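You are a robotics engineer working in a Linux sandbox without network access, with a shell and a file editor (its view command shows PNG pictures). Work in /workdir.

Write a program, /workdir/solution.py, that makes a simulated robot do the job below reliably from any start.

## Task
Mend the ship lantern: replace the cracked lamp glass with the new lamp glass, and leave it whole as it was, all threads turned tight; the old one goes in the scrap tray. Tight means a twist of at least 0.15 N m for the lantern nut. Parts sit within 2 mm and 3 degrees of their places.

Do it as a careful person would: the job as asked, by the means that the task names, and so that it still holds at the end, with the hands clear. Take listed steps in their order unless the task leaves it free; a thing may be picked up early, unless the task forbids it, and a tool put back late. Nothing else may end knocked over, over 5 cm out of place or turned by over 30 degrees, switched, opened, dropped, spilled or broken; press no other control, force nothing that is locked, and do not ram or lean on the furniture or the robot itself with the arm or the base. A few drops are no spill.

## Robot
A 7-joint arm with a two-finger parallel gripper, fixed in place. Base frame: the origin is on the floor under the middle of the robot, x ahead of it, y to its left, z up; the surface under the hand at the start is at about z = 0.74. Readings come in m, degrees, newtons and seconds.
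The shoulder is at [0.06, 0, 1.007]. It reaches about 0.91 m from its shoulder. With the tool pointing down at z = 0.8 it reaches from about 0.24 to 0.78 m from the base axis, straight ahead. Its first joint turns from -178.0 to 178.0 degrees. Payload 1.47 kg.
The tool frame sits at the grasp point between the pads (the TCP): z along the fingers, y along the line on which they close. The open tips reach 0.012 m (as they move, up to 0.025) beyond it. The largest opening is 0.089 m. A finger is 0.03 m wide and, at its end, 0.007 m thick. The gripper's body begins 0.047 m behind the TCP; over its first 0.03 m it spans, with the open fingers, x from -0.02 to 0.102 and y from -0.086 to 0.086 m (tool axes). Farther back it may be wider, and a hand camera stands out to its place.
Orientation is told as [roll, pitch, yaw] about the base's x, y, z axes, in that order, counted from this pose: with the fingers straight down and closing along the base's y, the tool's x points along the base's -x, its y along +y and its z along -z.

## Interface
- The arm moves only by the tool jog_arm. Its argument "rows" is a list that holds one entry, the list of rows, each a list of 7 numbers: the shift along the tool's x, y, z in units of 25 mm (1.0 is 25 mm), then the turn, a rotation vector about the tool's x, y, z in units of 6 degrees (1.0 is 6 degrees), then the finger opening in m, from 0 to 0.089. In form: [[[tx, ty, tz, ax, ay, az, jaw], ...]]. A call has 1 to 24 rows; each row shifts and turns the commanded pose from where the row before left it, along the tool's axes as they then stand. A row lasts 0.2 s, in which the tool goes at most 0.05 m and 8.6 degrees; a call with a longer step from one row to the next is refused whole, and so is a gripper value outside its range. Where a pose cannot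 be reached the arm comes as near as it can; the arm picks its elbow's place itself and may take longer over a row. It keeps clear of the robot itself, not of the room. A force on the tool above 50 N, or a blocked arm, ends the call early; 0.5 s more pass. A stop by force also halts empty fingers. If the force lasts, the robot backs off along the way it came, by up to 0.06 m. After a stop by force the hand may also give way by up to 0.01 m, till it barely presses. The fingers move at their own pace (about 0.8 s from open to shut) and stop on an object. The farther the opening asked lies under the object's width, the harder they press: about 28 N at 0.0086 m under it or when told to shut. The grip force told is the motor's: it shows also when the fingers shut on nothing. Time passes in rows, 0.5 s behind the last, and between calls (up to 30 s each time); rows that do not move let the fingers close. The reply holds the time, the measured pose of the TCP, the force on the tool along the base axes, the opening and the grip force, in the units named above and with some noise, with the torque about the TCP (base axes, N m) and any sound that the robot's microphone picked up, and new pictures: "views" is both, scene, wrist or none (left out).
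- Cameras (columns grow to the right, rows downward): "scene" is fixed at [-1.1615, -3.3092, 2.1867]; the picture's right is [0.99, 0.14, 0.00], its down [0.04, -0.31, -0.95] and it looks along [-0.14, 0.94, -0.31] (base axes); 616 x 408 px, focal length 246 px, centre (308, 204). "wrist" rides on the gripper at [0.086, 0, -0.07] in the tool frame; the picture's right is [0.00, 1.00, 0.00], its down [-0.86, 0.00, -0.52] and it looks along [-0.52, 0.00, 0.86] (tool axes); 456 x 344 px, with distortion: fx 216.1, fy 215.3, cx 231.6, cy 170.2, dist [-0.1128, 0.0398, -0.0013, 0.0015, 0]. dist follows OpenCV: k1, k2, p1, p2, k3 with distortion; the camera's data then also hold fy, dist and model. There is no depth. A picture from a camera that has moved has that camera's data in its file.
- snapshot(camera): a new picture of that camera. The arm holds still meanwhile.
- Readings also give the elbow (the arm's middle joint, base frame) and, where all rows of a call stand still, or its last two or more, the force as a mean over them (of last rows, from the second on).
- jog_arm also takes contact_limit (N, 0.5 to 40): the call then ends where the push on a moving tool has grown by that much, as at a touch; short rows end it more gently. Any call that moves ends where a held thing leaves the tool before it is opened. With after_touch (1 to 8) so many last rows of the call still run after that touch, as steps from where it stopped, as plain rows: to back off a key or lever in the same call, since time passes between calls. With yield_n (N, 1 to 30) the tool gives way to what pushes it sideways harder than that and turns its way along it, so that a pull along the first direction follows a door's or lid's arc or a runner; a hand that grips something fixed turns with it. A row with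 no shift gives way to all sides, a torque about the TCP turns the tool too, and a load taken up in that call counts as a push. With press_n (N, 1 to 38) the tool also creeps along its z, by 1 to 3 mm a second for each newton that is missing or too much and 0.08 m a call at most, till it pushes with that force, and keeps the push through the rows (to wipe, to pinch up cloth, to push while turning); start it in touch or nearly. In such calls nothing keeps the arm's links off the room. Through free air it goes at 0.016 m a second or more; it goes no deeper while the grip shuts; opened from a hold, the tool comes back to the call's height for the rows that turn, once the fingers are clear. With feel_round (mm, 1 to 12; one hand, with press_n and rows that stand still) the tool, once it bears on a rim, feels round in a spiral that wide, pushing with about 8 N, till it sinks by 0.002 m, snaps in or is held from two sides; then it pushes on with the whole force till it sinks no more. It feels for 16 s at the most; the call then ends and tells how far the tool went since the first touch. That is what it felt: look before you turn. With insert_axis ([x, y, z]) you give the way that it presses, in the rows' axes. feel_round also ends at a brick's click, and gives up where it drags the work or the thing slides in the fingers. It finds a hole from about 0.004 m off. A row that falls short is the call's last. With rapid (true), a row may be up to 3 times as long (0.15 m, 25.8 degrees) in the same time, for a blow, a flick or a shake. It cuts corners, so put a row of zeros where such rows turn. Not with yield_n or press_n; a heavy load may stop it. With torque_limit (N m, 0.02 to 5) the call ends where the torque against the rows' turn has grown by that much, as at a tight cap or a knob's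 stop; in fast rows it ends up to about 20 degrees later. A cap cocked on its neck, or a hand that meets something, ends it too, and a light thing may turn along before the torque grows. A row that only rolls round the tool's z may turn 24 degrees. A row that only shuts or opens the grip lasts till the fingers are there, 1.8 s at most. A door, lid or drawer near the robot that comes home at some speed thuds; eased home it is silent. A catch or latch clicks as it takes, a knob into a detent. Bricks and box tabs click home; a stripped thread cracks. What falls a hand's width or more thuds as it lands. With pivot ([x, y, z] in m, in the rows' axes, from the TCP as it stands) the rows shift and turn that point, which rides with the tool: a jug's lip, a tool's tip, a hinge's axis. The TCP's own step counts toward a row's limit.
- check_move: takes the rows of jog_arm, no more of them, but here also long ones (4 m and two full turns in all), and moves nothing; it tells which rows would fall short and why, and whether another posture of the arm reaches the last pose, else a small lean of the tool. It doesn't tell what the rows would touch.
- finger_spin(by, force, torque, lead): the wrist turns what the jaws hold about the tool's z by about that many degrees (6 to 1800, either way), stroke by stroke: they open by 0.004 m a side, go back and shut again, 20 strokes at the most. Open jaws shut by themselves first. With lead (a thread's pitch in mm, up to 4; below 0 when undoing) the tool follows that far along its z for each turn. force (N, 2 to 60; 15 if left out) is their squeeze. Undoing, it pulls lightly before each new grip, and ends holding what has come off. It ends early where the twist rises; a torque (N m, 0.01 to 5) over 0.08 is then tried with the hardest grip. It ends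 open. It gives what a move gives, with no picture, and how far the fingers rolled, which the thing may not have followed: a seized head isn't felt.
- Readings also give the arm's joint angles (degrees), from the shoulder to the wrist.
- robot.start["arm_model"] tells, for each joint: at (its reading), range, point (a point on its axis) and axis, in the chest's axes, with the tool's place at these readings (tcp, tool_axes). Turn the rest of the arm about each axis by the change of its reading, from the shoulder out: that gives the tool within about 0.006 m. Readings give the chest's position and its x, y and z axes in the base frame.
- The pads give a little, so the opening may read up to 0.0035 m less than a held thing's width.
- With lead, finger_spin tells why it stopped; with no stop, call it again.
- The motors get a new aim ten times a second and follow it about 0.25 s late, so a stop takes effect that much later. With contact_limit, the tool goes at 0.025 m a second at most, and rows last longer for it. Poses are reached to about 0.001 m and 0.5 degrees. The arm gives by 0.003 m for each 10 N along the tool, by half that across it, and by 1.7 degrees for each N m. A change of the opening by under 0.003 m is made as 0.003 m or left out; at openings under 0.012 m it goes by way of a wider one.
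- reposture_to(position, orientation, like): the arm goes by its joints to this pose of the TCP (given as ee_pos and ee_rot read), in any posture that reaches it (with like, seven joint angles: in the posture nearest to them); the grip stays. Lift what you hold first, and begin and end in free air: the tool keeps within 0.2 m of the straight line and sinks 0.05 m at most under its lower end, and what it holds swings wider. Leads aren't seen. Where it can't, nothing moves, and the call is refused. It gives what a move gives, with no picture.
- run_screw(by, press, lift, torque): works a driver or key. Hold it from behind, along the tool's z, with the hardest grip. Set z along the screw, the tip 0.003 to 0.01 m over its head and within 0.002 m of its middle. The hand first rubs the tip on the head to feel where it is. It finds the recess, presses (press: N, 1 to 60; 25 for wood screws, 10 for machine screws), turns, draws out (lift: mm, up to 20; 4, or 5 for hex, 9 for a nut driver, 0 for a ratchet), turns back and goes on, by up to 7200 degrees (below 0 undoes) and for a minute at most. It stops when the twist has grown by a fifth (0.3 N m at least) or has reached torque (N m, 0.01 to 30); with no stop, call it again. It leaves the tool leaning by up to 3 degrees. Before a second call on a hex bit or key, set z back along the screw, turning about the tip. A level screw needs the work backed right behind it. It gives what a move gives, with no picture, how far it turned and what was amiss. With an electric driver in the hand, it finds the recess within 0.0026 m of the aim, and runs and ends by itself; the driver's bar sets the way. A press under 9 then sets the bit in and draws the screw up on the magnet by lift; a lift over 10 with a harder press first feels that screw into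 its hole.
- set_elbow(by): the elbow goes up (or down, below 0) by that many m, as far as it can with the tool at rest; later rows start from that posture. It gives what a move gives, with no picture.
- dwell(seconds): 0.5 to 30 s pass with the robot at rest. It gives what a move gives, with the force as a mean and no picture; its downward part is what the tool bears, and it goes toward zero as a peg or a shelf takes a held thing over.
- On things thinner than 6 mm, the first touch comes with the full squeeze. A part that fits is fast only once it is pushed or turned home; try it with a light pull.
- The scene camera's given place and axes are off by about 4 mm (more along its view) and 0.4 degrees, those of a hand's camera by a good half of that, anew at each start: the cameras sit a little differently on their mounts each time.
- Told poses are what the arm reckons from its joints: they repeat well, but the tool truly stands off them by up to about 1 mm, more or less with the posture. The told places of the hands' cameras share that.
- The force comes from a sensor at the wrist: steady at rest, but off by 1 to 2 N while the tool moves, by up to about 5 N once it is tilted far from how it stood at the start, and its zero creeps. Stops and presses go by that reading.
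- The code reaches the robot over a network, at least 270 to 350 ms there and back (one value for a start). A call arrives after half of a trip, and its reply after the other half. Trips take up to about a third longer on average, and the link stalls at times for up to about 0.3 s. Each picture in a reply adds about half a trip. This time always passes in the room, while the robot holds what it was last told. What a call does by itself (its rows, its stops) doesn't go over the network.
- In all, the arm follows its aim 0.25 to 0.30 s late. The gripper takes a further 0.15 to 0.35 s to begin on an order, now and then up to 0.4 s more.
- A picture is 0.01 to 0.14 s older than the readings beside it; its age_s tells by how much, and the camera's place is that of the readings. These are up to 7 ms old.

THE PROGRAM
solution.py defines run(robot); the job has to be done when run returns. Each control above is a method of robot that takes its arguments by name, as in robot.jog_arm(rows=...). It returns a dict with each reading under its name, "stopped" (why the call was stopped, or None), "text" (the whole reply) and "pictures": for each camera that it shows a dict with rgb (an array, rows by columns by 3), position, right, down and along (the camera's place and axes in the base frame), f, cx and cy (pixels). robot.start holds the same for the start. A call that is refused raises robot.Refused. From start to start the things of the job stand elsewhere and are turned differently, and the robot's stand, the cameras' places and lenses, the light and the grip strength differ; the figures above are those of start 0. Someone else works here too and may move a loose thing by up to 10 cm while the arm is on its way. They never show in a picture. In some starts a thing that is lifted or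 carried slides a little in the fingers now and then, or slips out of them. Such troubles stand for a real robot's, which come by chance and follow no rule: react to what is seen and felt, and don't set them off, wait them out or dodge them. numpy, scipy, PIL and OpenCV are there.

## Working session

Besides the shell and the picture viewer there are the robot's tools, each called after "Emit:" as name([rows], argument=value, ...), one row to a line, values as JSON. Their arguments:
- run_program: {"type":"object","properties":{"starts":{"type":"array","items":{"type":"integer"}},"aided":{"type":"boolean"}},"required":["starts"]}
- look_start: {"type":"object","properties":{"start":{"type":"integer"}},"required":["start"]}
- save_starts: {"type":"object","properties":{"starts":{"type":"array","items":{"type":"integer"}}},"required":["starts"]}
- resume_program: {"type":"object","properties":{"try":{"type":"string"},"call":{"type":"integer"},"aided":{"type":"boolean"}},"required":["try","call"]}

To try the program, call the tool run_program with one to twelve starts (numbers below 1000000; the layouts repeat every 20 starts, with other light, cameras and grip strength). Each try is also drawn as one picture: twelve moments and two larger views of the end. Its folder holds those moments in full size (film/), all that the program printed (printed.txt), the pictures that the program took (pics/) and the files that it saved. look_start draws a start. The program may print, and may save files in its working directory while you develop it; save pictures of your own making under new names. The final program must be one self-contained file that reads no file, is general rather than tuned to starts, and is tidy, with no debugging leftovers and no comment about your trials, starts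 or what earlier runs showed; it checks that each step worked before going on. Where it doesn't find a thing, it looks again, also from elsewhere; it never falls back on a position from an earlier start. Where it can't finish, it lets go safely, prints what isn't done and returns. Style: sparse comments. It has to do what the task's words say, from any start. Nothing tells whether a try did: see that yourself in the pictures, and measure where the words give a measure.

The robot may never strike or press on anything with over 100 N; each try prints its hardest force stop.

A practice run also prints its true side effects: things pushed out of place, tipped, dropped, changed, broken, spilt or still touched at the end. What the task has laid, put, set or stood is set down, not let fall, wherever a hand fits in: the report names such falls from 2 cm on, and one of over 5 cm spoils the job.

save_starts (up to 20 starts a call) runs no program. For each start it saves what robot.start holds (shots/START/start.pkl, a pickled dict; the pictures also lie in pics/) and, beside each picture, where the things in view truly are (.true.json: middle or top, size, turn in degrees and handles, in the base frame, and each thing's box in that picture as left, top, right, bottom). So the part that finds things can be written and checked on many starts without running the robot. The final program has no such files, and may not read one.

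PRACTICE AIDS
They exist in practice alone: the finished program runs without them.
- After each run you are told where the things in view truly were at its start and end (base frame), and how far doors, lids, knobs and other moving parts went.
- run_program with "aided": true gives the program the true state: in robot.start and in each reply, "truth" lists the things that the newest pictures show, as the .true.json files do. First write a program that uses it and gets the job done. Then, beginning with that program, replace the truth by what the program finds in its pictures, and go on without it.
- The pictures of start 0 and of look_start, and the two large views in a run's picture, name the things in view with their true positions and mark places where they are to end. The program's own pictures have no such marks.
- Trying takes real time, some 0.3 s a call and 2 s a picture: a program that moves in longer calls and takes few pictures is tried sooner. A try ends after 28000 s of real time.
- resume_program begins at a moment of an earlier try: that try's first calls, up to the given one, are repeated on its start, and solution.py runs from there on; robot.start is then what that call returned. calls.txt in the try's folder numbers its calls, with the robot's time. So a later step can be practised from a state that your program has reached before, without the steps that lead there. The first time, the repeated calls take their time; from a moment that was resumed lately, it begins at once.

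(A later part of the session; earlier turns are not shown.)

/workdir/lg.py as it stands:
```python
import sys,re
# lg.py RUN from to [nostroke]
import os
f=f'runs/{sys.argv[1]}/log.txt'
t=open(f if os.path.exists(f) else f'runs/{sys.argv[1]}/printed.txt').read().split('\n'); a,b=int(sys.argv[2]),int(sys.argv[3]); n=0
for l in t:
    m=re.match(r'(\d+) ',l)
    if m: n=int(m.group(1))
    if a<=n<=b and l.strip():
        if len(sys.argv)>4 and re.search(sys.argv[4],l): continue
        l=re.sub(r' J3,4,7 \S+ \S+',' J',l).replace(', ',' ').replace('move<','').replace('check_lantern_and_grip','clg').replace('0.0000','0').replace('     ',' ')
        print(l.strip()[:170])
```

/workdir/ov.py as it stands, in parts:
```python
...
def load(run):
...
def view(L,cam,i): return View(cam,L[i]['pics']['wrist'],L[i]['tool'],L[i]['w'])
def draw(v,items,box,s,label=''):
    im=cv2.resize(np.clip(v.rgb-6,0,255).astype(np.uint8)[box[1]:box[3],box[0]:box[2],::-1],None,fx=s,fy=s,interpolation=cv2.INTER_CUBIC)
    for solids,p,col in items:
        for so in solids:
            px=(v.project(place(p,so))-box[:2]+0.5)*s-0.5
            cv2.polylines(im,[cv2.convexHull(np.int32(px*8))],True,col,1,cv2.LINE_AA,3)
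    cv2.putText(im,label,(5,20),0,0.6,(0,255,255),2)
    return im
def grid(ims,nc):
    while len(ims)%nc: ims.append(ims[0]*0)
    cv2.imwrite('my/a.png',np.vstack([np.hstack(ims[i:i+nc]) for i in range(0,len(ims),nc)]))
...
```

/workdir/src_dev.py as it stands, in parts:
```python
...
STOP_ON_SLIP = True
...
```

Emit:
run_program(starts=[1,3,5,6,7,8,9,10,11,12,13,14], aided=true)

```text
start 1: the program ran to its end; ended at 680 s after 282 calls; force stops 0; side effects: none; picture: runs/015_start1/film.png
truly, at the start (base frame, m): ship lantern middle [0.459, -0.513, 0.799], turned -151.0 degrees; new lamp glass middle [0.592, -0.326, 0.777], turned 22.0 degrees; lantern hood middle [0.459, -0.513, 0.86], turned -151.0 degrees; scrap tray top [0.26, -0.7, 0.744], turned -98.0 degrees
truly, at the end (base frame, m): ship lantern middle [0.459, -0.514, 0.799], turned -151.0 degrees; lantern hood middle [0.459, -0.513, 0.86], turned -151.0 degrees; lantern nut middle [0.505, -0.488, 0.851], turned 55.0 degrees; lantern nut middle [0.412, -0.54, 0.851], turned 109.0 degrees; cracked lamp glass middle [0.257, -0.687, 0.781], turned 110.0 degrees; scrap tray top [0.26, -0.7, 0.744], turned -98.0 degrees; scrap tray middle [0.26, -0.7, 0.754], turned -98.0 degrees
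SLID nut call 77 [ 0.4 -0.  -4.5] 0.0
JOB DONE at 679.6

start 3: the program ran to its end; ended at 669 s after 289 calls; force stops 0; side effects: none; picture: runs/015_start3/film.png
truly, at the start (base frame, m): ship lantern middle [0.436, -0.564, 0.799], turned -113.0 degrees; new lamp glass middle [0.603, -0.371, 0.777], turned 43.0 degrees; lantern hood middle [0.436, -0.564, 0.86], turned -113.0 degrees; lantern nut middle [0.457, -0.515, 0.851], turned -113.0 degrees; lantern nut middle [0.415, -0.613, 0.851], turned -113.0 degrees; cracked lamp glass middle [0.436, -0.564, 0.801], turned -113.0 degrees; scrap tray top [0.27, -0.756, 0.744], turned -127.0 degrees
truly, at the end (base frame, m): ship lantern middle [0.438, -0.561, 0.799], turned -115.0 degrees; new lamp glass middle [0.438, -0.562, 0.801], turned -39.0 degrees; lantern hood middle [0.438, -0.562, 0.86], turned -115.0 degrees; lantern nut middle [0.46, -0.513, 0.851], turned 137.0 degrees; lantern nut middle [0.416, -0.609, 0.851], turned -170.0 degrees; cracked lamp glass middle [0.268, -0.744, 0.781], turned -74.0 degrees; scrap tray middle [0.27, -0.756, 0.754], turned -127.0 degrees
SLID new glass call 159 [-0.7  0.  -2.5] 0.0
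JOB DONE at 668.5

start 5: the program ran to its end; ended at 636 s after 262 calls; force stops 0; side effects: none; picture: runs/015_start5/film.png
truly, at the start (base frame, m): ship lantern middle [0.43, -0.568, 0.799], turned -159.0 degrees; new lamp glass middle [0.602, -0.319, 0.777], turned 55.0 degrees; lantern hood middle [0.43, -0.568, 0.86], turned -159.0 degrees; lantern nut middle [0.479, -0.549, 0.851], turned -159.0 degrees; lantern nut middle [0.38, -0.587, 0.851], turned -159.0 degrees; cracked lamp glass middle [0.43, -0.568, 0.801], turned -159.0 degrees; scrap tray top [0.238, -0.717, 0.744], turned -115.0 degrees
truly, at the end (base frame, m): ship lantern middle [0.429, -0.568, 0.799], turned -159.0 degrees; new lamp glass middle [0.429, -0.568, 0.801], turned 106.0 degrees; lantern hood middle [0.429, -0.568, 0.86], turned -159.0 degrees; lantern nut middle [0.479, -0.55, 0.851], turned 52.0 degrees; lantern nut middle [0.38, -0.587, 0.851], turned 104.0 degrees; cracked lamp glass middle [0.234, -0.704, 0.781], turned 104.0 degrees; scrap tray top [0.238, -0.717, 0.744], turned -115.0 degrees; scrap tray middle [0.238, -0.717, 0.754], turned -115.0 degrees
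JOB DONE at 635.6

start 6: the program ran to its end; ended at 636 s after 312 calls; force stops 0; side effects: ship glass is still touched; picture: runs/015_start6/film.png
truly, at the start (base frame, m): ship lantern middle [0.469, -0.531, 0.799], turned -161.0 degrees; new lamp glass middle [0.655, -0.332, 0.777], turned 36.0 degrees; lantern hood middle [0.469, -0.531, 0.86], turned -161.0 degrees; lantern nut middle [0.519, -0.514, 0.851], turned -161.0 degrees; cracked lamp glass middle [0.469, -0.531, 0.801], turned -161.0 degrees; scrap tray top [0.26, -0.625, 0.744], turned -117.0 degrees
truly, at the end (base frame, m): ship lantern middle [0.469, -0.53, 0.799], turned -161.0 degrees; new lamp glass middle [0.469, -0.531, 0.837], turned 87.0 degrees; lantern nut middle [0.394, -0.345, 0.747], turned 88.0 degrees; lantern nut middle [0.307, -0.413, 0.747], turned 88.0 degrees; cracked lamp glass middle [0.257, -0.612, 0.781], turned 108.0 degrees; scrap tray top [0.26, -0.625, 0.744], turned -117.0 degrees; scrap tray middle [0.26, -0.625, 0.754], turned -117.0 degrees
trying again: the cracked glass does not sit well in the fingers
trying again: the new glass does not sit well in the fingers
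trying again: the new glass does not sit well in the fingers
SLID new glass call 207 [8.2 0.1 1.1] 10.5
SLID new glass call 228 [-3.7  0.   2.5] 2.1
trying again: the new glass does not go into its place
SLID new glass call 290 [-0.4 -0.3 -3.2] 7.0
not done: the new glass does not sit well in the fingers

start 7: the program ran to its end; ended at 252 s after 101 calls; force stops 0; side effects: none; picture: runs/015_start7/film.png
truly, at the start (base frame, m): ship lantern middle [0.473, -0.519, 0.799], turned -159.0 degrees; new lamp glass middle [0.657, -0.325, 0.777], turned 55.0 degrees; lantern hood middle [0.473, -0.519, 0.86], turned -159.0 degrees; lantern nut middle [0.522, -0.499, 0.851], turned -159.0 degrees; lantern nut middle [0.424, -0.538, 0.851], turned -159.0 degrees; cracked lamp glass middle [0.473, -0.519, 0.801], turned -159.0 degrees; scrap tray top [0.309, -0.734, 0.744], turned -154.0 degrees; scrap tray middle [0.309, -0.734, 0.754], turned -154.0 degrees
truly, at the end (base frame, m): ship lantern middle [0.473, -0.519, 0.799], turned -158.0 degrees; new lamp glass middle [0.657, -0.325, 0.777], turned 55.0 degrees; lantern hood middle [0.473, -0.518, 0.86], turned -158.0 degrees; lantern nut middle [0.398, -0.334, 0.747], turned 99.0 degrees; lantern nut middle [0.312, -0.401, 0.747], turned 100.0 degrees; cracked lamp glass middle [0.473, -0.519, 0.801], turned -158.0 degrees; scrap tray top [0.309, -0.734, 0.744], turned -154.0 degrees; scrap tray middle [0.309, -0.734, 0.754], turned -154.0 degrees
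trying again: it slipped out of the fingers
SLIPPED hood

start 8: the program ran to its end; ended at 679 s after 264 calls; force stops 0; side effects: none; picture: runs/015_start8/film.png
truly, at the start (base frame, m): ship lantern middle [0.421, -0.539, 0.799], turned -134.0 degrees; new lamp glass middle [0.633, -0.361, 0.777], turned 40.0 degrees; lantern hood middle [0.421, -0.539, 0.86], turned -134.0 degrees; lantern nut middle [0.458, -0.501, 0.851], turned -134.0 degrees; lantern nut middle [0.384, -0.577, 0.851], turned -134.0 degrees; cracked lamp glass middle [0.421, -0.539, 0.801], turned -134.0 degrees; scrap tray top [0.208, -0.712, 0.744], turned -124.0 degrees
truly, at the end (base frame, m): ship lantern middle [0.421, -0.539, 0.799], turned -134.0 degrees; new lamp glass middle [0.422, -0.539, 0.801], turned -62.0 degrees; lantern hood middle [0.421, -0.539, 0.86], turned -135.0 degrees; lantern nut middle [0.458, -0.501, 0.851], turned 69.0 degrees; lantern nut middle [0.385, -0.577, 0.851], turned 130.0 degrees; cracked lamp glass middle [0.208, -0.702, 0.781], turned -78.0 degrees; scrap tray top [0.208, -0.712, 0.744], turned -124.0 degrees; scrap tray middle [0.208, -0.712, 0.754], turned -124.0 degrees
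JOB DONE at 678.4

start 9: the program ran to its end; ended at 656 s after 270 calls; force stops 0; side effects: none; picture: runs/015_start9/film.png
truly, at the start (base frame, m): ship lantern middle [0.423, -0.567, 0.799], turned -167.0 degrees; new lamp glass middle [0.606, -0.371, 0.777], turned 50.0 degrees; lantern hood middle [0.423, -0.567, 0.86], turned -167.0 degrees; lantern nut middle [0.475, -0.555, 0.851], turned -167.0 degrees; lantern nut middle [0.371, -0.579, 0.851], turned -167.0 degrees; cracked lamp glass middle [0.423, -0.567, 0.801], turned -167.0 degrees; scrap tray top [0.293, -0.761, 0.744], turned -122.0 degrees
truly, at the end (base frame, m): ship lantern middle [0.423, -0.567, 0.799], turned -167.0 degrees; lantern hood middle [0.423, -0.568, 0.86], turned -167.0 degrees; lantern nut middle [0.475, -0.555, 0.851], turned 13.0 degrees; lantern nut middle [0.372, -0.58, 0.851], turned 96.0 degrees; cracked lamp glass middle [0.288, -0.748, 0.781], turned 108.0 degrees; scrap tray top [0.293, -0.761, 0.744], turned -122.0 degrees; scrap tray middle [0.293, -0.761, 0.754], turned -122.0 degrees
JOB DONE at 655.8

start 10: the program ran to its end; ended at 637 s after 258 calls; force stops 0; side effects: none; picture: runs/015_start10/film.png
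truly, at the start (base frame, m): ship lantern middle [0.463, -0.523, 0.799], turned -143.0 degrees; new lamp glass middle [0.595, -0.297, 0.777], turned 11.0 degrees; lantern hood middle [0.463, -0.523, 0.86], turned -143.0 degrees; lantern nut middle [0.505, -0.491, 0.851], turned -143.0 degrees; lantern nut middle [0.42, -0.554, 0.851], turned -143.0 degrees; cracked lamp glass middle [0.463, -0.523, 0.801], turned -143.0 degrees; scrap tray top [0.257, -0.654, 0.744], turned -142.0 degrees
truly, at the end (base frame, m): ship lantern middle [0.463, -0.522, 0.799], turned -143.0 degrees; new lamp glass middle [0.463, -0.522, 0.801], turned 77.0 degrees; lantern hood middle [0.464, -0.522, 0.86], turned -143.0 degrees; lantern nut middle [0.506, -0.49, 0.851], turned 61.0 degrees; lantern nut middle [0.421, -0.554, 0.851], turned 118.0 degrees; cracked lamp glass middle [0.254, -0.64, 0.781], turned 107.0 degrees; scrap tray top [0.257, -0.654, 0.744], turned -142.0 degrees; scrap tray middle [0.257, -0.654, 0.754], turned -142.0 degrees
JOB DONE at 636.6

start 11: the program ran to its end; ended at 346 s after 142 calls; force stops 0; side effects: none; picture: runs/015_start11/film.png
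truly, at the start (base frame, m): ship lantern middle [0.467, -0.536, 0.799], turned -147.0 degrees; new lamp glass middle [0.628, -0.291, 0.777], turned 33.0 degrees; lantern hood middle [0.467, -0.536, 0.86], turned -147.0 degrees; lantern nut middle [0.511, -0.507, 0.851], turned -147.0 degrees; lantern nut middle [0.422, -0.565, 0.851], turned -147.0 degrees; cracked lamp glass middle [0.467, -0.536, 0.801], turned -147.0 degrees; scrap tray top [0.289, -0.717, 0.744], turned -142.0 degrees; scrap tray middle [0.289, -0.717, 0.754], turned -142.0 degrees
truly, at the end (base frame, m): ship lantern middle [0.467, -0.536, 0.799], turned -146.0 degrees; new lamp glass middle [0.338, -0.426, 0.775], turned 84.0 degrees; lantern hood middle [0.238, -0.314, 0.767], turned -146.0 degrees; lantern nut middle [0.393, -0.351, 0.747], turned 110.0 degrees; cracked lamp glass middle [0.287, -0.704, 0.781], turned 108.0 degrees; scrap tray top [0.289, -0.717, 0.744], turned -142.0 degrees; scrap tray middle [0.289, -0.717, 0.754], turned -142.0 degrees
trying again: it slipped out of the fingers
SLIPPED new glass

start 12: the program ran to its end; ended at 262 s after 102 calls; force stops 0; side effects: none; picture: runs/015_start12/film.png
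truly, at the start (base frame, m): ship lantern middle [0.447, -0.551, 0.799], turned -127.0 degrees; new lamp glass middle [0.587, -0.349, 0.777], turned 77.0 degrees; lantern hood middle [0.447, -0.551, 0.86], turned -127.0 degrees; lantern nut middle [0.415, -0.594, 0.851], turned -127.0 degrees; cracked lamp glass middle [0.447, -0.551, 0.801], turned -127.0 degrees; scrap tray top [0.269, -0.628, 0.744], turned -108.0 degrees
truly, at the end (base frame, m): ship lantern middle [0.447, -0.551, 0.799], turned -127.0 degrees; new lamp glass middle [0.587, -0.349, 0.777], turned 77.0 degrees; lantern hood middle [0.35, -0.481, 0.767], turned 166.0 degrees; lantern nut middle [0.399, -0.357, 0.747], turned 111.0 degrees; lantern nut middle [0.285, -0.434, 0.747], turned 124.0 degrees; cracked lamp glass middle [0.447, -0.551, 0.801], turned -127.0 degrees; scrap tray top [0.269, -0.628, 0.744], turned -108.0 degrees; scrap tray middle [0.269, -0.628, 0.754], turned -108.0 degrees
trying again: it slipped out of the fingers
SLIPPED hood

start 13: the program ran to its end; ended at 622 s after 258 calls; force stops 0; side effects: none; picture: runs/015_start13/film.png
truly, at the start (base frame, m): ship lantern middle [0.419, -0.533, 0.799], turned -147.0 degrees; new lamp glass middle [0.639, -0.32, 0.777], turned 24.0 degrees; lantern hood middle [0.419, -0.533, 0.86], turned -147.0 degrees; lantern nut middle [0.463, -0.504, 0.851], turned -147.0 degrees; lantern nut middle [0.375, -0.562, 0.851], turned -147.0 degrees; cracked lamp glass middle [0.419, -0.533, 0.801], turned -147.0 degrees; scrap tray top [0.315, -0.727, 0.744], turned -135.0 degrees; scrap tray middle [0.315, -0.727, 0.754], turned -135.0 degrees
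truly, at the end (base frame, m): ship lantern middle [0.419, -0.532, 0.799], turned -147.0 degrees; new lamp glass middle [0.42, -0.532, 0.801], turned 84.0 degrees; lantern hood middle [0.419, -0.532, 0.86], turned -147.0 degrees; lantern nut middle [0.464, -0.504, 0.851], turned 55.0 degrees; lantern nut middle [0.375, -0.561, 0.851], turned 117.0 degrees; cracked lamp glass middle [0.311, -0.714, 0.781], turned 110.0 degrees; scrap tray top [0.315, -0.727, 0.744], turned -135.0 degrees; scrap tray middle [0.315, -0.727, 0.754], turned -135.0 degrees
JOB DONE at 621.6

start 14: the program ran to its end; ended at 337 s after 144 calls; force stops 0; side effects: none; picture: runs/015_start14/film.png
truly, at the start (base frame, m): ship lantern middle [0.431, -0.525, 0.799], turned -138.0 degrees; new lamp glass middle [0.608, -0.365, 0.777], turned 18.0 degrees; lantern hood middle [0.431, -0.525, 0.86], turned -138.0 degrees; lantern nut middle [0.47, -0.49, 0.851], turned -138.0 degrees; lantern nut middle [0.392, -0.561, 0.851], turned -138.0 degrees; cracked lamp glass middle [0.431, -0.525, 0.801], turned -138.0 degrees; scrap tray top [0.25, -0.675, 0.744], turned -159.0 degrees
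truly, at the end (base frame, m): ship lantern middle [0.431, -0.525, 0.799], turned -138.0 degrees; new lamp glass middle [0.626, -0.413, 0.768], turned 38.0 degrees; lantern hood middle [0.394, -0.188, 0.767], turned -138.0 degrees; lantern nut middle [0.382, -0.331, 0.747], turned 112.0 degrees; cracked lamp glass middle [0.248, -0.662, 0.781], turned -74.0 degrees; scrap tray top [0.25, -0.675, 0.744], turned -159.0 degrees
trying again: it slipped out of the fingers
SLIPPED new glass
```

```bash
cd /workdir
for s in 7 11 12 14; do echo "== $s"; n=$(grep -B3 "^trying" runs/015_start$s/log.txt | grep -o "^[0-9]*" | tail -1); python3 lg.py 015_start$s $((n-3)) $((n+6)) 'open<| fit ' | cut -c1-330; grep -A0 "^$n " runs/015_start$s/log.txt | cut -c120-500; done
python3 - <<'E'
import sys; sys.argv=['']
from ov import *
ims=[]
for s in (7,11,12,14):
    L,cam=load(f'015_start{s}')
    for i in (-3,-2,-1): ims.append(draw(view(L,cam,i),[],np.array([30,30,486,374]),1.09,f'{s} {i}'))
grid(ims,3)
E
```

```text
== 7
92 236s pick_up<remove_hood [0.4728 -0.5185 0.92] [-0.1 0.2 111.3] F[0.0 -0.2 0.8] Mz-0.02 w0.0517/0 J 16
93 238s feel_down<pick_up<remove_hood [0.4729 -0.5187 0.8873] [-0.1 0.1 111.3] F[0.1 0.0 0.0] Mz-0.01 w0.0517/0 J 16
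94 240s grip<pick_up<remove_hood [0.473 -0.5187 0.8874] [-0.1 0.1 111.3] F[0.0 0.0 0.1] Mz-0.02 w0.0315/28 J 16
95 242s rise<lift<pick_up [0.4731 -0.5183 0.9091] [-0.1 0.1 111.3] F[-0.1 0.0 -0.2] Mz-0.01 w0.0205/0 J 16 stopped in row 6: the held thing left the tool; the commanded p
trying again: it slipped out of the fingers
SLIPPED hood
96 PIC 19 _stop_on_slip [0.4732 -0.5184 0.9091] w0.0205 F[-0.1 0.0 -0.1]
TRUE hood[0.473 -0.518 0.86] y-158 t0
97 245s rise<_stop_on_slip [0.4731 -0.5181 0.9691] [-0.1 0.1 111.3] F[-0.1 -0.3 -0.4] Mz-0.01 w0.0205/0 J 16
98 PIC 20 _stop_on_slip [0.4732 -0.518 0.969] w0.0205 F[0.1 -0.1 -0.3]
100 250s travel<overview<_stop_on_slip [0.4087 -0.4369 1.0695] [0.2 27.3 128.5] F[-0.5 -0.4 -0.1] Mz0.01 w0.0889/0 J 1
101 PIC 21 overview<_stop_on_slip [0.4091 -0.4372 1.0692] w0.0889 F[-0.6 -0.2 -0.1]
6 16 stopped in row 6: the held thing left the tool; the commanded pose is now the measured one 
== 11
133 327s grip<pick_up<fit_new_glass [0.6281 -0.2905 0.8114] [-0.3 0.0 153.1] F[-0.6 0.5 0.8] Mz0.00 w0.0560/28 J 0
134 329s rise<lift<pick_up [0.6281 -0.2907 0.8276] [-0.3 0.0 153.1] F[-0.1 0.5 -0.7] Mz0.00 w0.0560/28 J 0
135 PIC 30 lift<pick_up<fit_new_glass [0.6279 -0.2907 0.8271] w0.0560 F[-0.2 0.5 -0.8]
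TRUE new[0.628 -0.291 0.793] y33 t0
inhand [ 0.1  0.3 72.3] tilt 0.3
136 335s travel<insert<fit_new_glass [0.4202 -0.4656 0.8679] [-0.3 0.1 -146.2] F[-0.5 0.4 0.3] Mz-0.01 w0.0447/0 J -84 stopped in row 21: the held thing left the tool; th
trying again: it slipped out of the fingers
SLIPPED new glass
137 PIC 31 _stop_on_slip [0.4201 -0.4653 0.8679] w0.0447 F[-0.3 0.5 0.1]
TRUE new[0.338 -0.426 0.775] y84 t76
138 338s rise<_stop_on_slip [0.4198 -0.4651 0.9281] [-0.3 0.2 -146.2] F[-0.1 0.7 -0.1] Mz-0.01 w0.0447/0 J -84
139 PIC 32 _stop_on_slip [0.4198 -0.4652 0.9276] w0.0447 F[-0.1 0.6 0.0]
141 345s travel<overview<_stop_on_slip [0.4031 -0.4422 1.0696] [-0.3 27.0 127.5] F[0.0 0.7 0.1] Mz-0.03 w0.0887/0 J 0
142 PIC 33 overview<_stop_on_slip [0.4031 -0.4426 1.0696] w0.0887 F[0.0 0.6 0.1]
J3,4,7 6 95 -84 stopped in row 21: the held thing left the tool; the commanded pose is now the measured one 
== 12
93 246s grip<pick_up<remove_hood [0.4471 -0.5515 0.8876] [-0.2 0.1 143.5] F[0.2 0.1 0.4] Mz-0.01 w0.0317/25 J -29
94 248s rise<lift<pick_up [0.447 -0.5515 0.9097] [-0.1 0.1 143.5] F[0.1 -0.3 -1.4] Mz-0.02 w0.0317/26 J -28
95 PIC 19 lift<pick_up<remove_hood [0.447 -0.5514 0.9093] w0.0317 F[0.0 -0.2 -1.5]
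TRUE hood[0.447 -0.551 0.881] y-127 t0
inhand [-0.5  0.1 54.2] tilt 0.2
96 252s travel<set_down<park [0.3695 -0.4948 0.8879] [-0.1 0.1 143.5] F[0.0 -0.1 0.0] Mz-0.01 w0.0209/0 J -33 stopped in row 8: the held thing left the tool; the commande
trying again: it slipped out of the fingers
SLIPPED hood
97 PIC 20 _stop_on_slip [0.3695 -0.4949 0.8879] w0.0209 F[0.1 -0.1 0.0]
TRUE hood[0.35 -0.481 0.767] y166 t0
98 256s rise<_stop_on_slip [0.3692 -0.4946 0.9484] [-0.1 0.1 143.5] F[0.1 -0.1 -0.1] Mz-0.02 w0.0209/0 J -32
99 PIC 21 _stop_on_slip [0.3694 -0.4947 0.9481] w0.0209 F[0.1 -0.2 -0.1]
101 261s travel<overview<_stop_on_slip [0.3569 -0.4745 1.071] [0.1 27.0 122.0] F[0.2 -0.4 0.3] Mz-0.02 w0.0888/0 J 4
102 PIC 22 overview<_stop_on_slip [0.3569 -0.4748 1.0711] w0.0888 F[0.0 -0.2 0.2]
3 95 -33 stopped in row 8: the held thing left the tool; the commanded pose is now the measured one ['heard: thud']
== 14
135 322s grip<pick_up<fit_new_glass [0.6074 -0.3663 0.8108] [0.0 -0.2 146.6] F[0.3 0.3 0.2] Mz0.00 w0.0551/27 J -8
136 324s rise<lift<pick_up [0.6067 -0.3661 0.8267] [0.1 -0.2 146.6] F[-0.1 0.2 -1.1] Mz0.01 w0.0551/27 J -8
137 PIC 30 lift<pick_up<fit_new_glass [0.6067 -0.3661 0.8264] w0.0551 F[-0.1 0.0 -1.1]
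TRUE new[0.607 -0.365 0.793] y17 t0
inhand [ 0.8 -0.  70.2] tilt 0.2
138 327s travel<insert<fit_new_glass [0.5505 -0.3801 0.8419] [-0.1 -0.2 123.6] F[-0.2 0.4 -0.3] Mz0.00 w0.0447/0 J 8 stopped in row 5: the held thing left the tool; the c
trying again: it slipped out of the fingers
SLIPPED new glass
139 PIC 31 _stop_on_slip [0.5506 -0.3802 0.8419] w0.0447 F[-0.1 -0.1 0.2]
TRUE new[0.626 -0.413 0.768] y38 t90
140 330s rise<_stop_on_slip [0.5502 -0.3802 0.902] [0.0 -0.2 123.7] F[-0.3 0.0 0.1] Mz0.00 w0.0447/0 J 10
141 PIC 32 _stop_on_slip [0.5502 -0.3802 0.9017] w0.0447 F[-0.3 0.1 0.1]
143 335s travel<overview<_stop_on_slip [0.5025 -0.3429 1.0718] [0.2 26.8 142.4] F[-0.4 0.2 -0.1] Mz0.01 w0.0889/0 J 2
144 PIC 33 overview<_stop_on_slip [0.5028 -0.3431 1.0714] w0.0889 F[-0.3 0.2 -0.1]
J3,4,7 -24 86 8 stopped in row 5: the held thing left the tool; the commanded pose is now the measured one 
```

View /workdir/my/a.png

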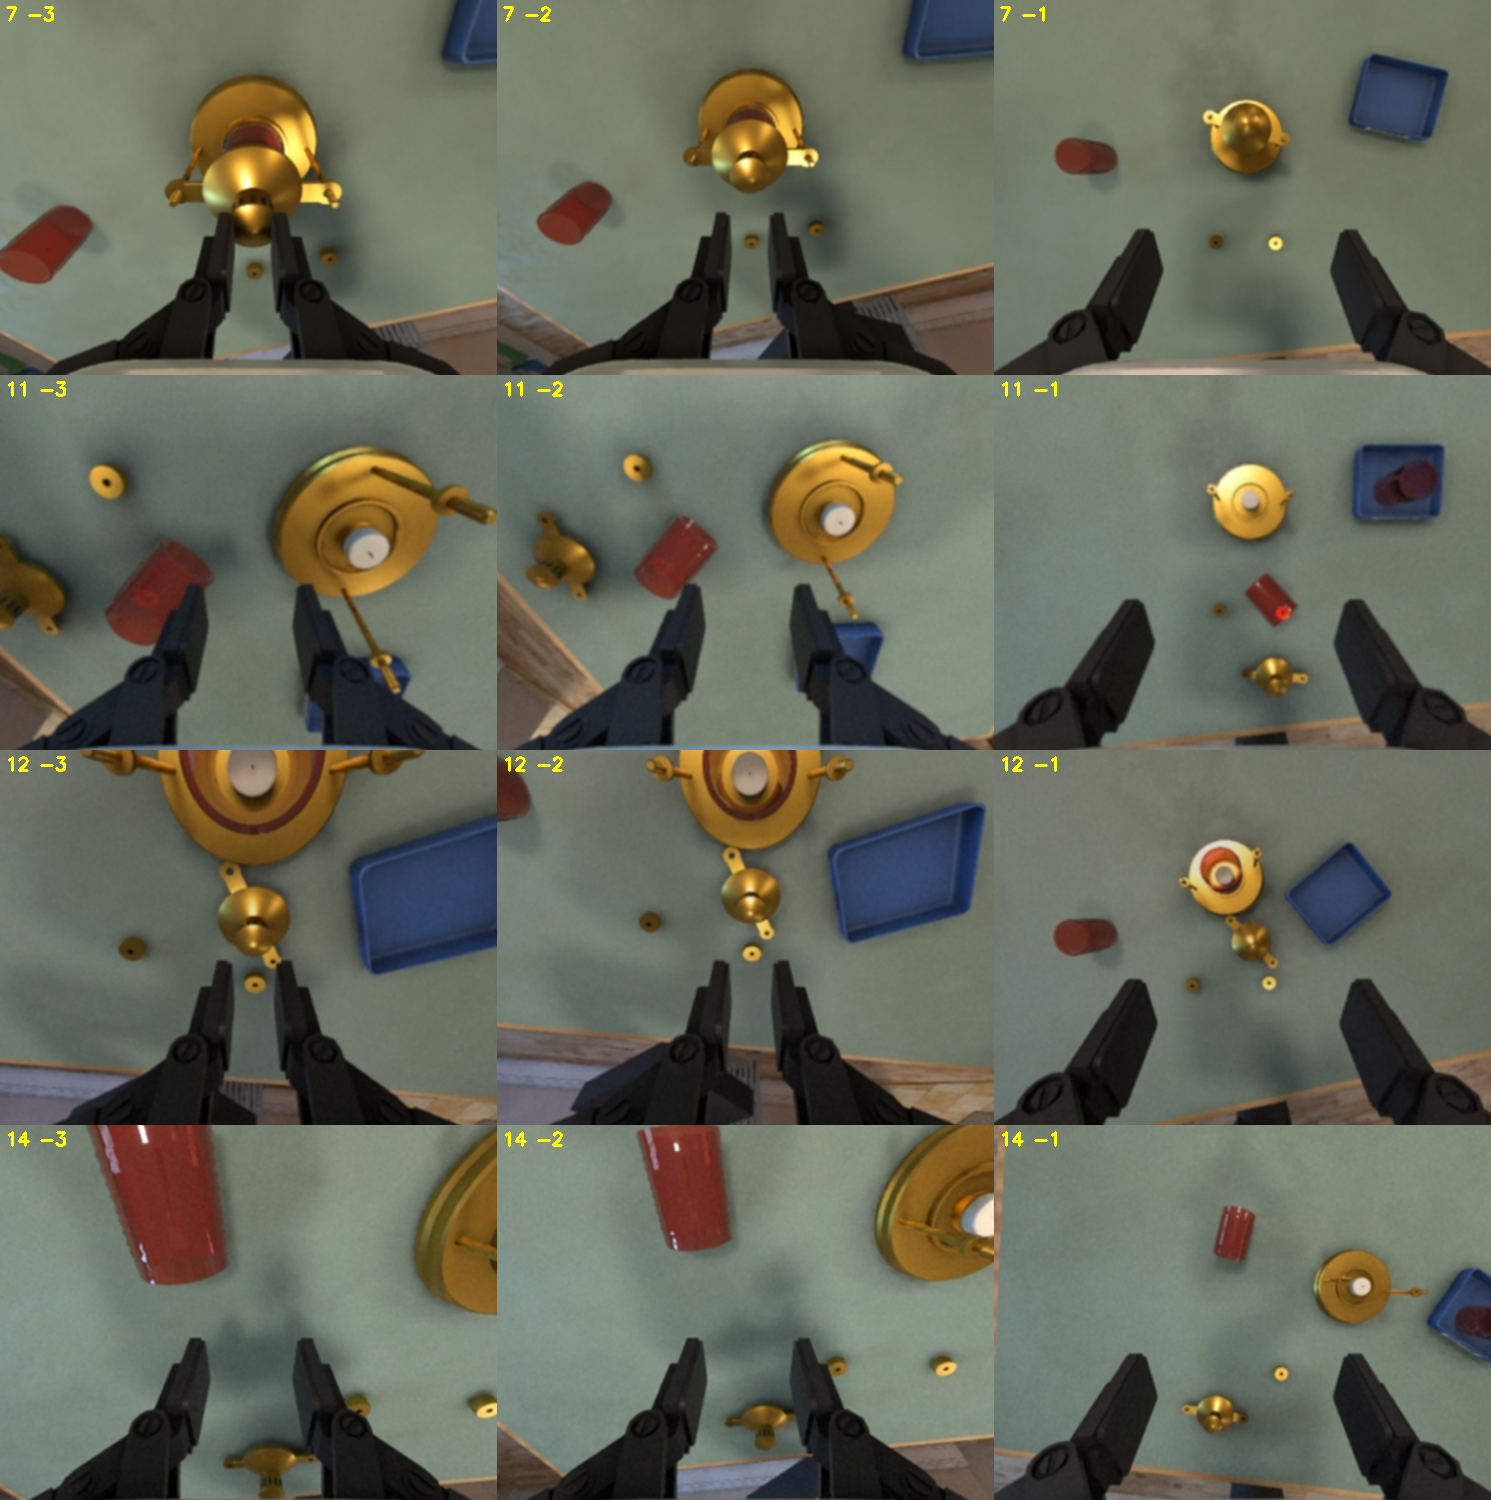

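```bash
cd /workdir && cat build.sh && wc -l src_*.py && cat src_head.py src_shapes.py
```

```text
#!/bin/bash
cd /workdir
cat src_head.py src_shapes.py src_vision.py src_hand.py src_task.py > lib.py
cp lib.py solution.py
[ "$1" = dev ] && cat src_dev.py >> solution.py
python3 -c "import ast;ast.parse(open('solution.py').read())"
   89 src_dev.py
  172 src_hand.py
   69 src_head.py
   71 src_shapes.py
  565 src_task.py
  219 src_vision.py
 1185 total
"""Replace the cracked glass of a ship lantern.

All parts are found by fitting their outlines in the wrist camera's pictures.
Poses are 4x4 matrices in the base frame; a part's origin is the middle of its underside.
"""
import cv2
import numpy as np
from scipy.ndimage import gaussian_filter1d
from scipy.spatial.transform import Rotation

UP = np.array([0.0, 0.0, 1.0])


def frame(position=(0, 0, 0), yaw=0.0, pitch=0.0):
    pose = np.eye(4)
    pose[:3, :3] = Rotation.from_euler("yz", [pitch, yaw], degrees=True).as_matrix()
    pose[:3, 3] = position
    return pose


def nudge(step):
    pose = np.eye(4)
    pose[:3, :3] = Rotation.from_rotvec(step[3:]).as_matrix()
    pose[:3, 3] = step[:3]
    return pose


def shifted(pose, by):
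    return frame(by) @ pose


def place(pose, points):
    return np.asarray(points)[..., :3] @ pose[:3, :3].T + pose[:3, 3]


def inverse(pose):
    return np.linalg.inv(pose)


def heading(vector):
    return np.degrees(np.arctan2(vector[1], vector[0]))


def toward(angle):
    return np.array([np.cos(np.radians(angle)), np.sin(np.radians(angle)), 0.0])


def wrapped(angle, period=360.0):
    return (angle + period / 2) % period - period / 2


def tilt(pose):
    return np.degrees(np.arccos(np.clip(pose[2, 2], -1, 1)))


def apart(a, b):
    return np.linalg.norm(a[:2, 3] - b[:2, 3])


def drum(*profile, x=0.0):
    """Corners of a convex turned solid, from (radius, height) pairs in mm."""
    angle = np.linspace(0, 2 * np.pi, 64, endpoint=False)
    rings = [np.c_[x + r * np.cos(angle), r * np.sin(angle), np.full(64, z)] for r, z in profile]
    return np.concatenate(rings) / 1000


def block(xs, ys, zs):
    return np.array([(x, y, z) for x in xs for y in ys for z in zs]) / 1000


def slab(x, y, radius, zs):
    """Corners of a block with rounded uprights."""
    corner = drum(*[(radius, z) for z in zs])[::4]
    return np.concatenate([corner + middle for middle in block((radius - x, x - radius), (radius - y, y - radius), (0,))])


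class Shape:
    """Convex solids: outline ones give edges, filling ones only hide; holes and creases are inner edges."""

    def __init__(self, colour, outline, filling=(), holes=(), creases=()):
        self.colour = colour
        self.outline, self.holes, self.creases = list(outline), list(holes), list(creases)
        self.solids = self.outline + list(filling)
        corners = np.concatenate(self.solids)
        self.height = corners[:, 2].max()
        self.radius = np.linalg.norm(corners[:, :2], axis=1).max()

    def joined(self, bodies):
        outline, filling = list(self.outline), self.solids[len(self.outline):]
        for shape, pose in bodies:
            for solid in shape.solids:
                gives_edges = shape.colour == self.colour and any(solid is s for s in shape.outline)
                (outline if gives_edges else filling).append(place(pose, solid))
        return Shape(self.colour, outline, filling)


RODS = (-53, 53)
ROD_TOP = 0.118
THREAD = 0.006
PITCH = 0.001
TRAY_FLOOR = 0.004
GLASS_SEAT = frame((0, 0, 0.024))
HOOD_SEAT = frame((0, 0, 0.093))
NUT_SEATS = [frame((x / 1000, 0, 0.104)) for x in RODS]

LANTERN = Shape(
    "brass",
    [drum((65.7, 0), (65.7, 8.4)), drum((61.5, 8.4), (61.5, 23.3))]
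    + [drum((2.5, 23), (2.5, 118), x=x) for x in RODS]
    + [drum((6.2, 94.8), (6.2, 98.7), x=x) for x in RODS],
    filling=[drum((32, 23), (32, 30)), drum((13, 23), (13, 62)), drum((1, 62), (1, 68))])
HOOD = Shape(
    "brass",
    [drum((12.8, 24), (12.8, 45)), drum((15.9, 45.5), (15.9, 46.7), (0.5, 52.7)), block(RODS, (-8.2, 8.2), (6.5, 10))]
    + [drum((9.1, 6.5), (9.1, 10), x=x) for x in RODS],
    filling=[drum((24, 0), (24, 6)), drum((34.8, 6), (34.8, 10.7), (12.8, 24))])
NUT = Shape("brass", [drum((11.8, 2.6), (11.8, 14))], filling=[drum((7, 0), (7, 2.6))],
            holes=[drum((2.8, 14))], creases=[drum((11.8, 14))])
GLASS = Shape("red", [drum((27.6, 0), (28.2, 9), (28.6, 25), (28.6, 50), (28.2, 66), (27.6, 75))])
TRAY = Shape("blue", [slab(70, 60, 8, (25, 28))], filling=[slab(70, 60, 8, (0, 25))])

PALM = block((-25, 38), (-60, 60), (-60, -44))
GRIPPER_BODY = [block((-21, 102), (-65, 65), (-77, -47)), block((-50, 110), (-65, 65), (-200, -77))]


def tip_length(opening):
    """How far the finger tips reach beyond the TCP."""
    return np.interp(opening, [0, 0.025, 0.04, 0.056, 0.07, 0.089], [0.0245, 0.0253, 0.0243, 0.0219, 0.0187, 0.0123])


def fingers(opening):
    half, tip = opening * 500, tip_length(opening) * 1000
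    solids = []
    for side in (-1, 1):
        solids += [block((-16, 16), (side * (half - 0.5), side * (half + 7.5)), (tip - 50, tip + 0.5)),
                   block((-16, 16), (side * half, side * (half + 11)), (tip - 50, tip - 17)),
                   np.r_[block((-18, 18), (side * (half + 2), side * (half + 20)), (tip - 52, tip - 38)),
                         block((-18, 18), (side * 12, side * max(62, half + 42)), (-50, -45))]]
    return solids
```

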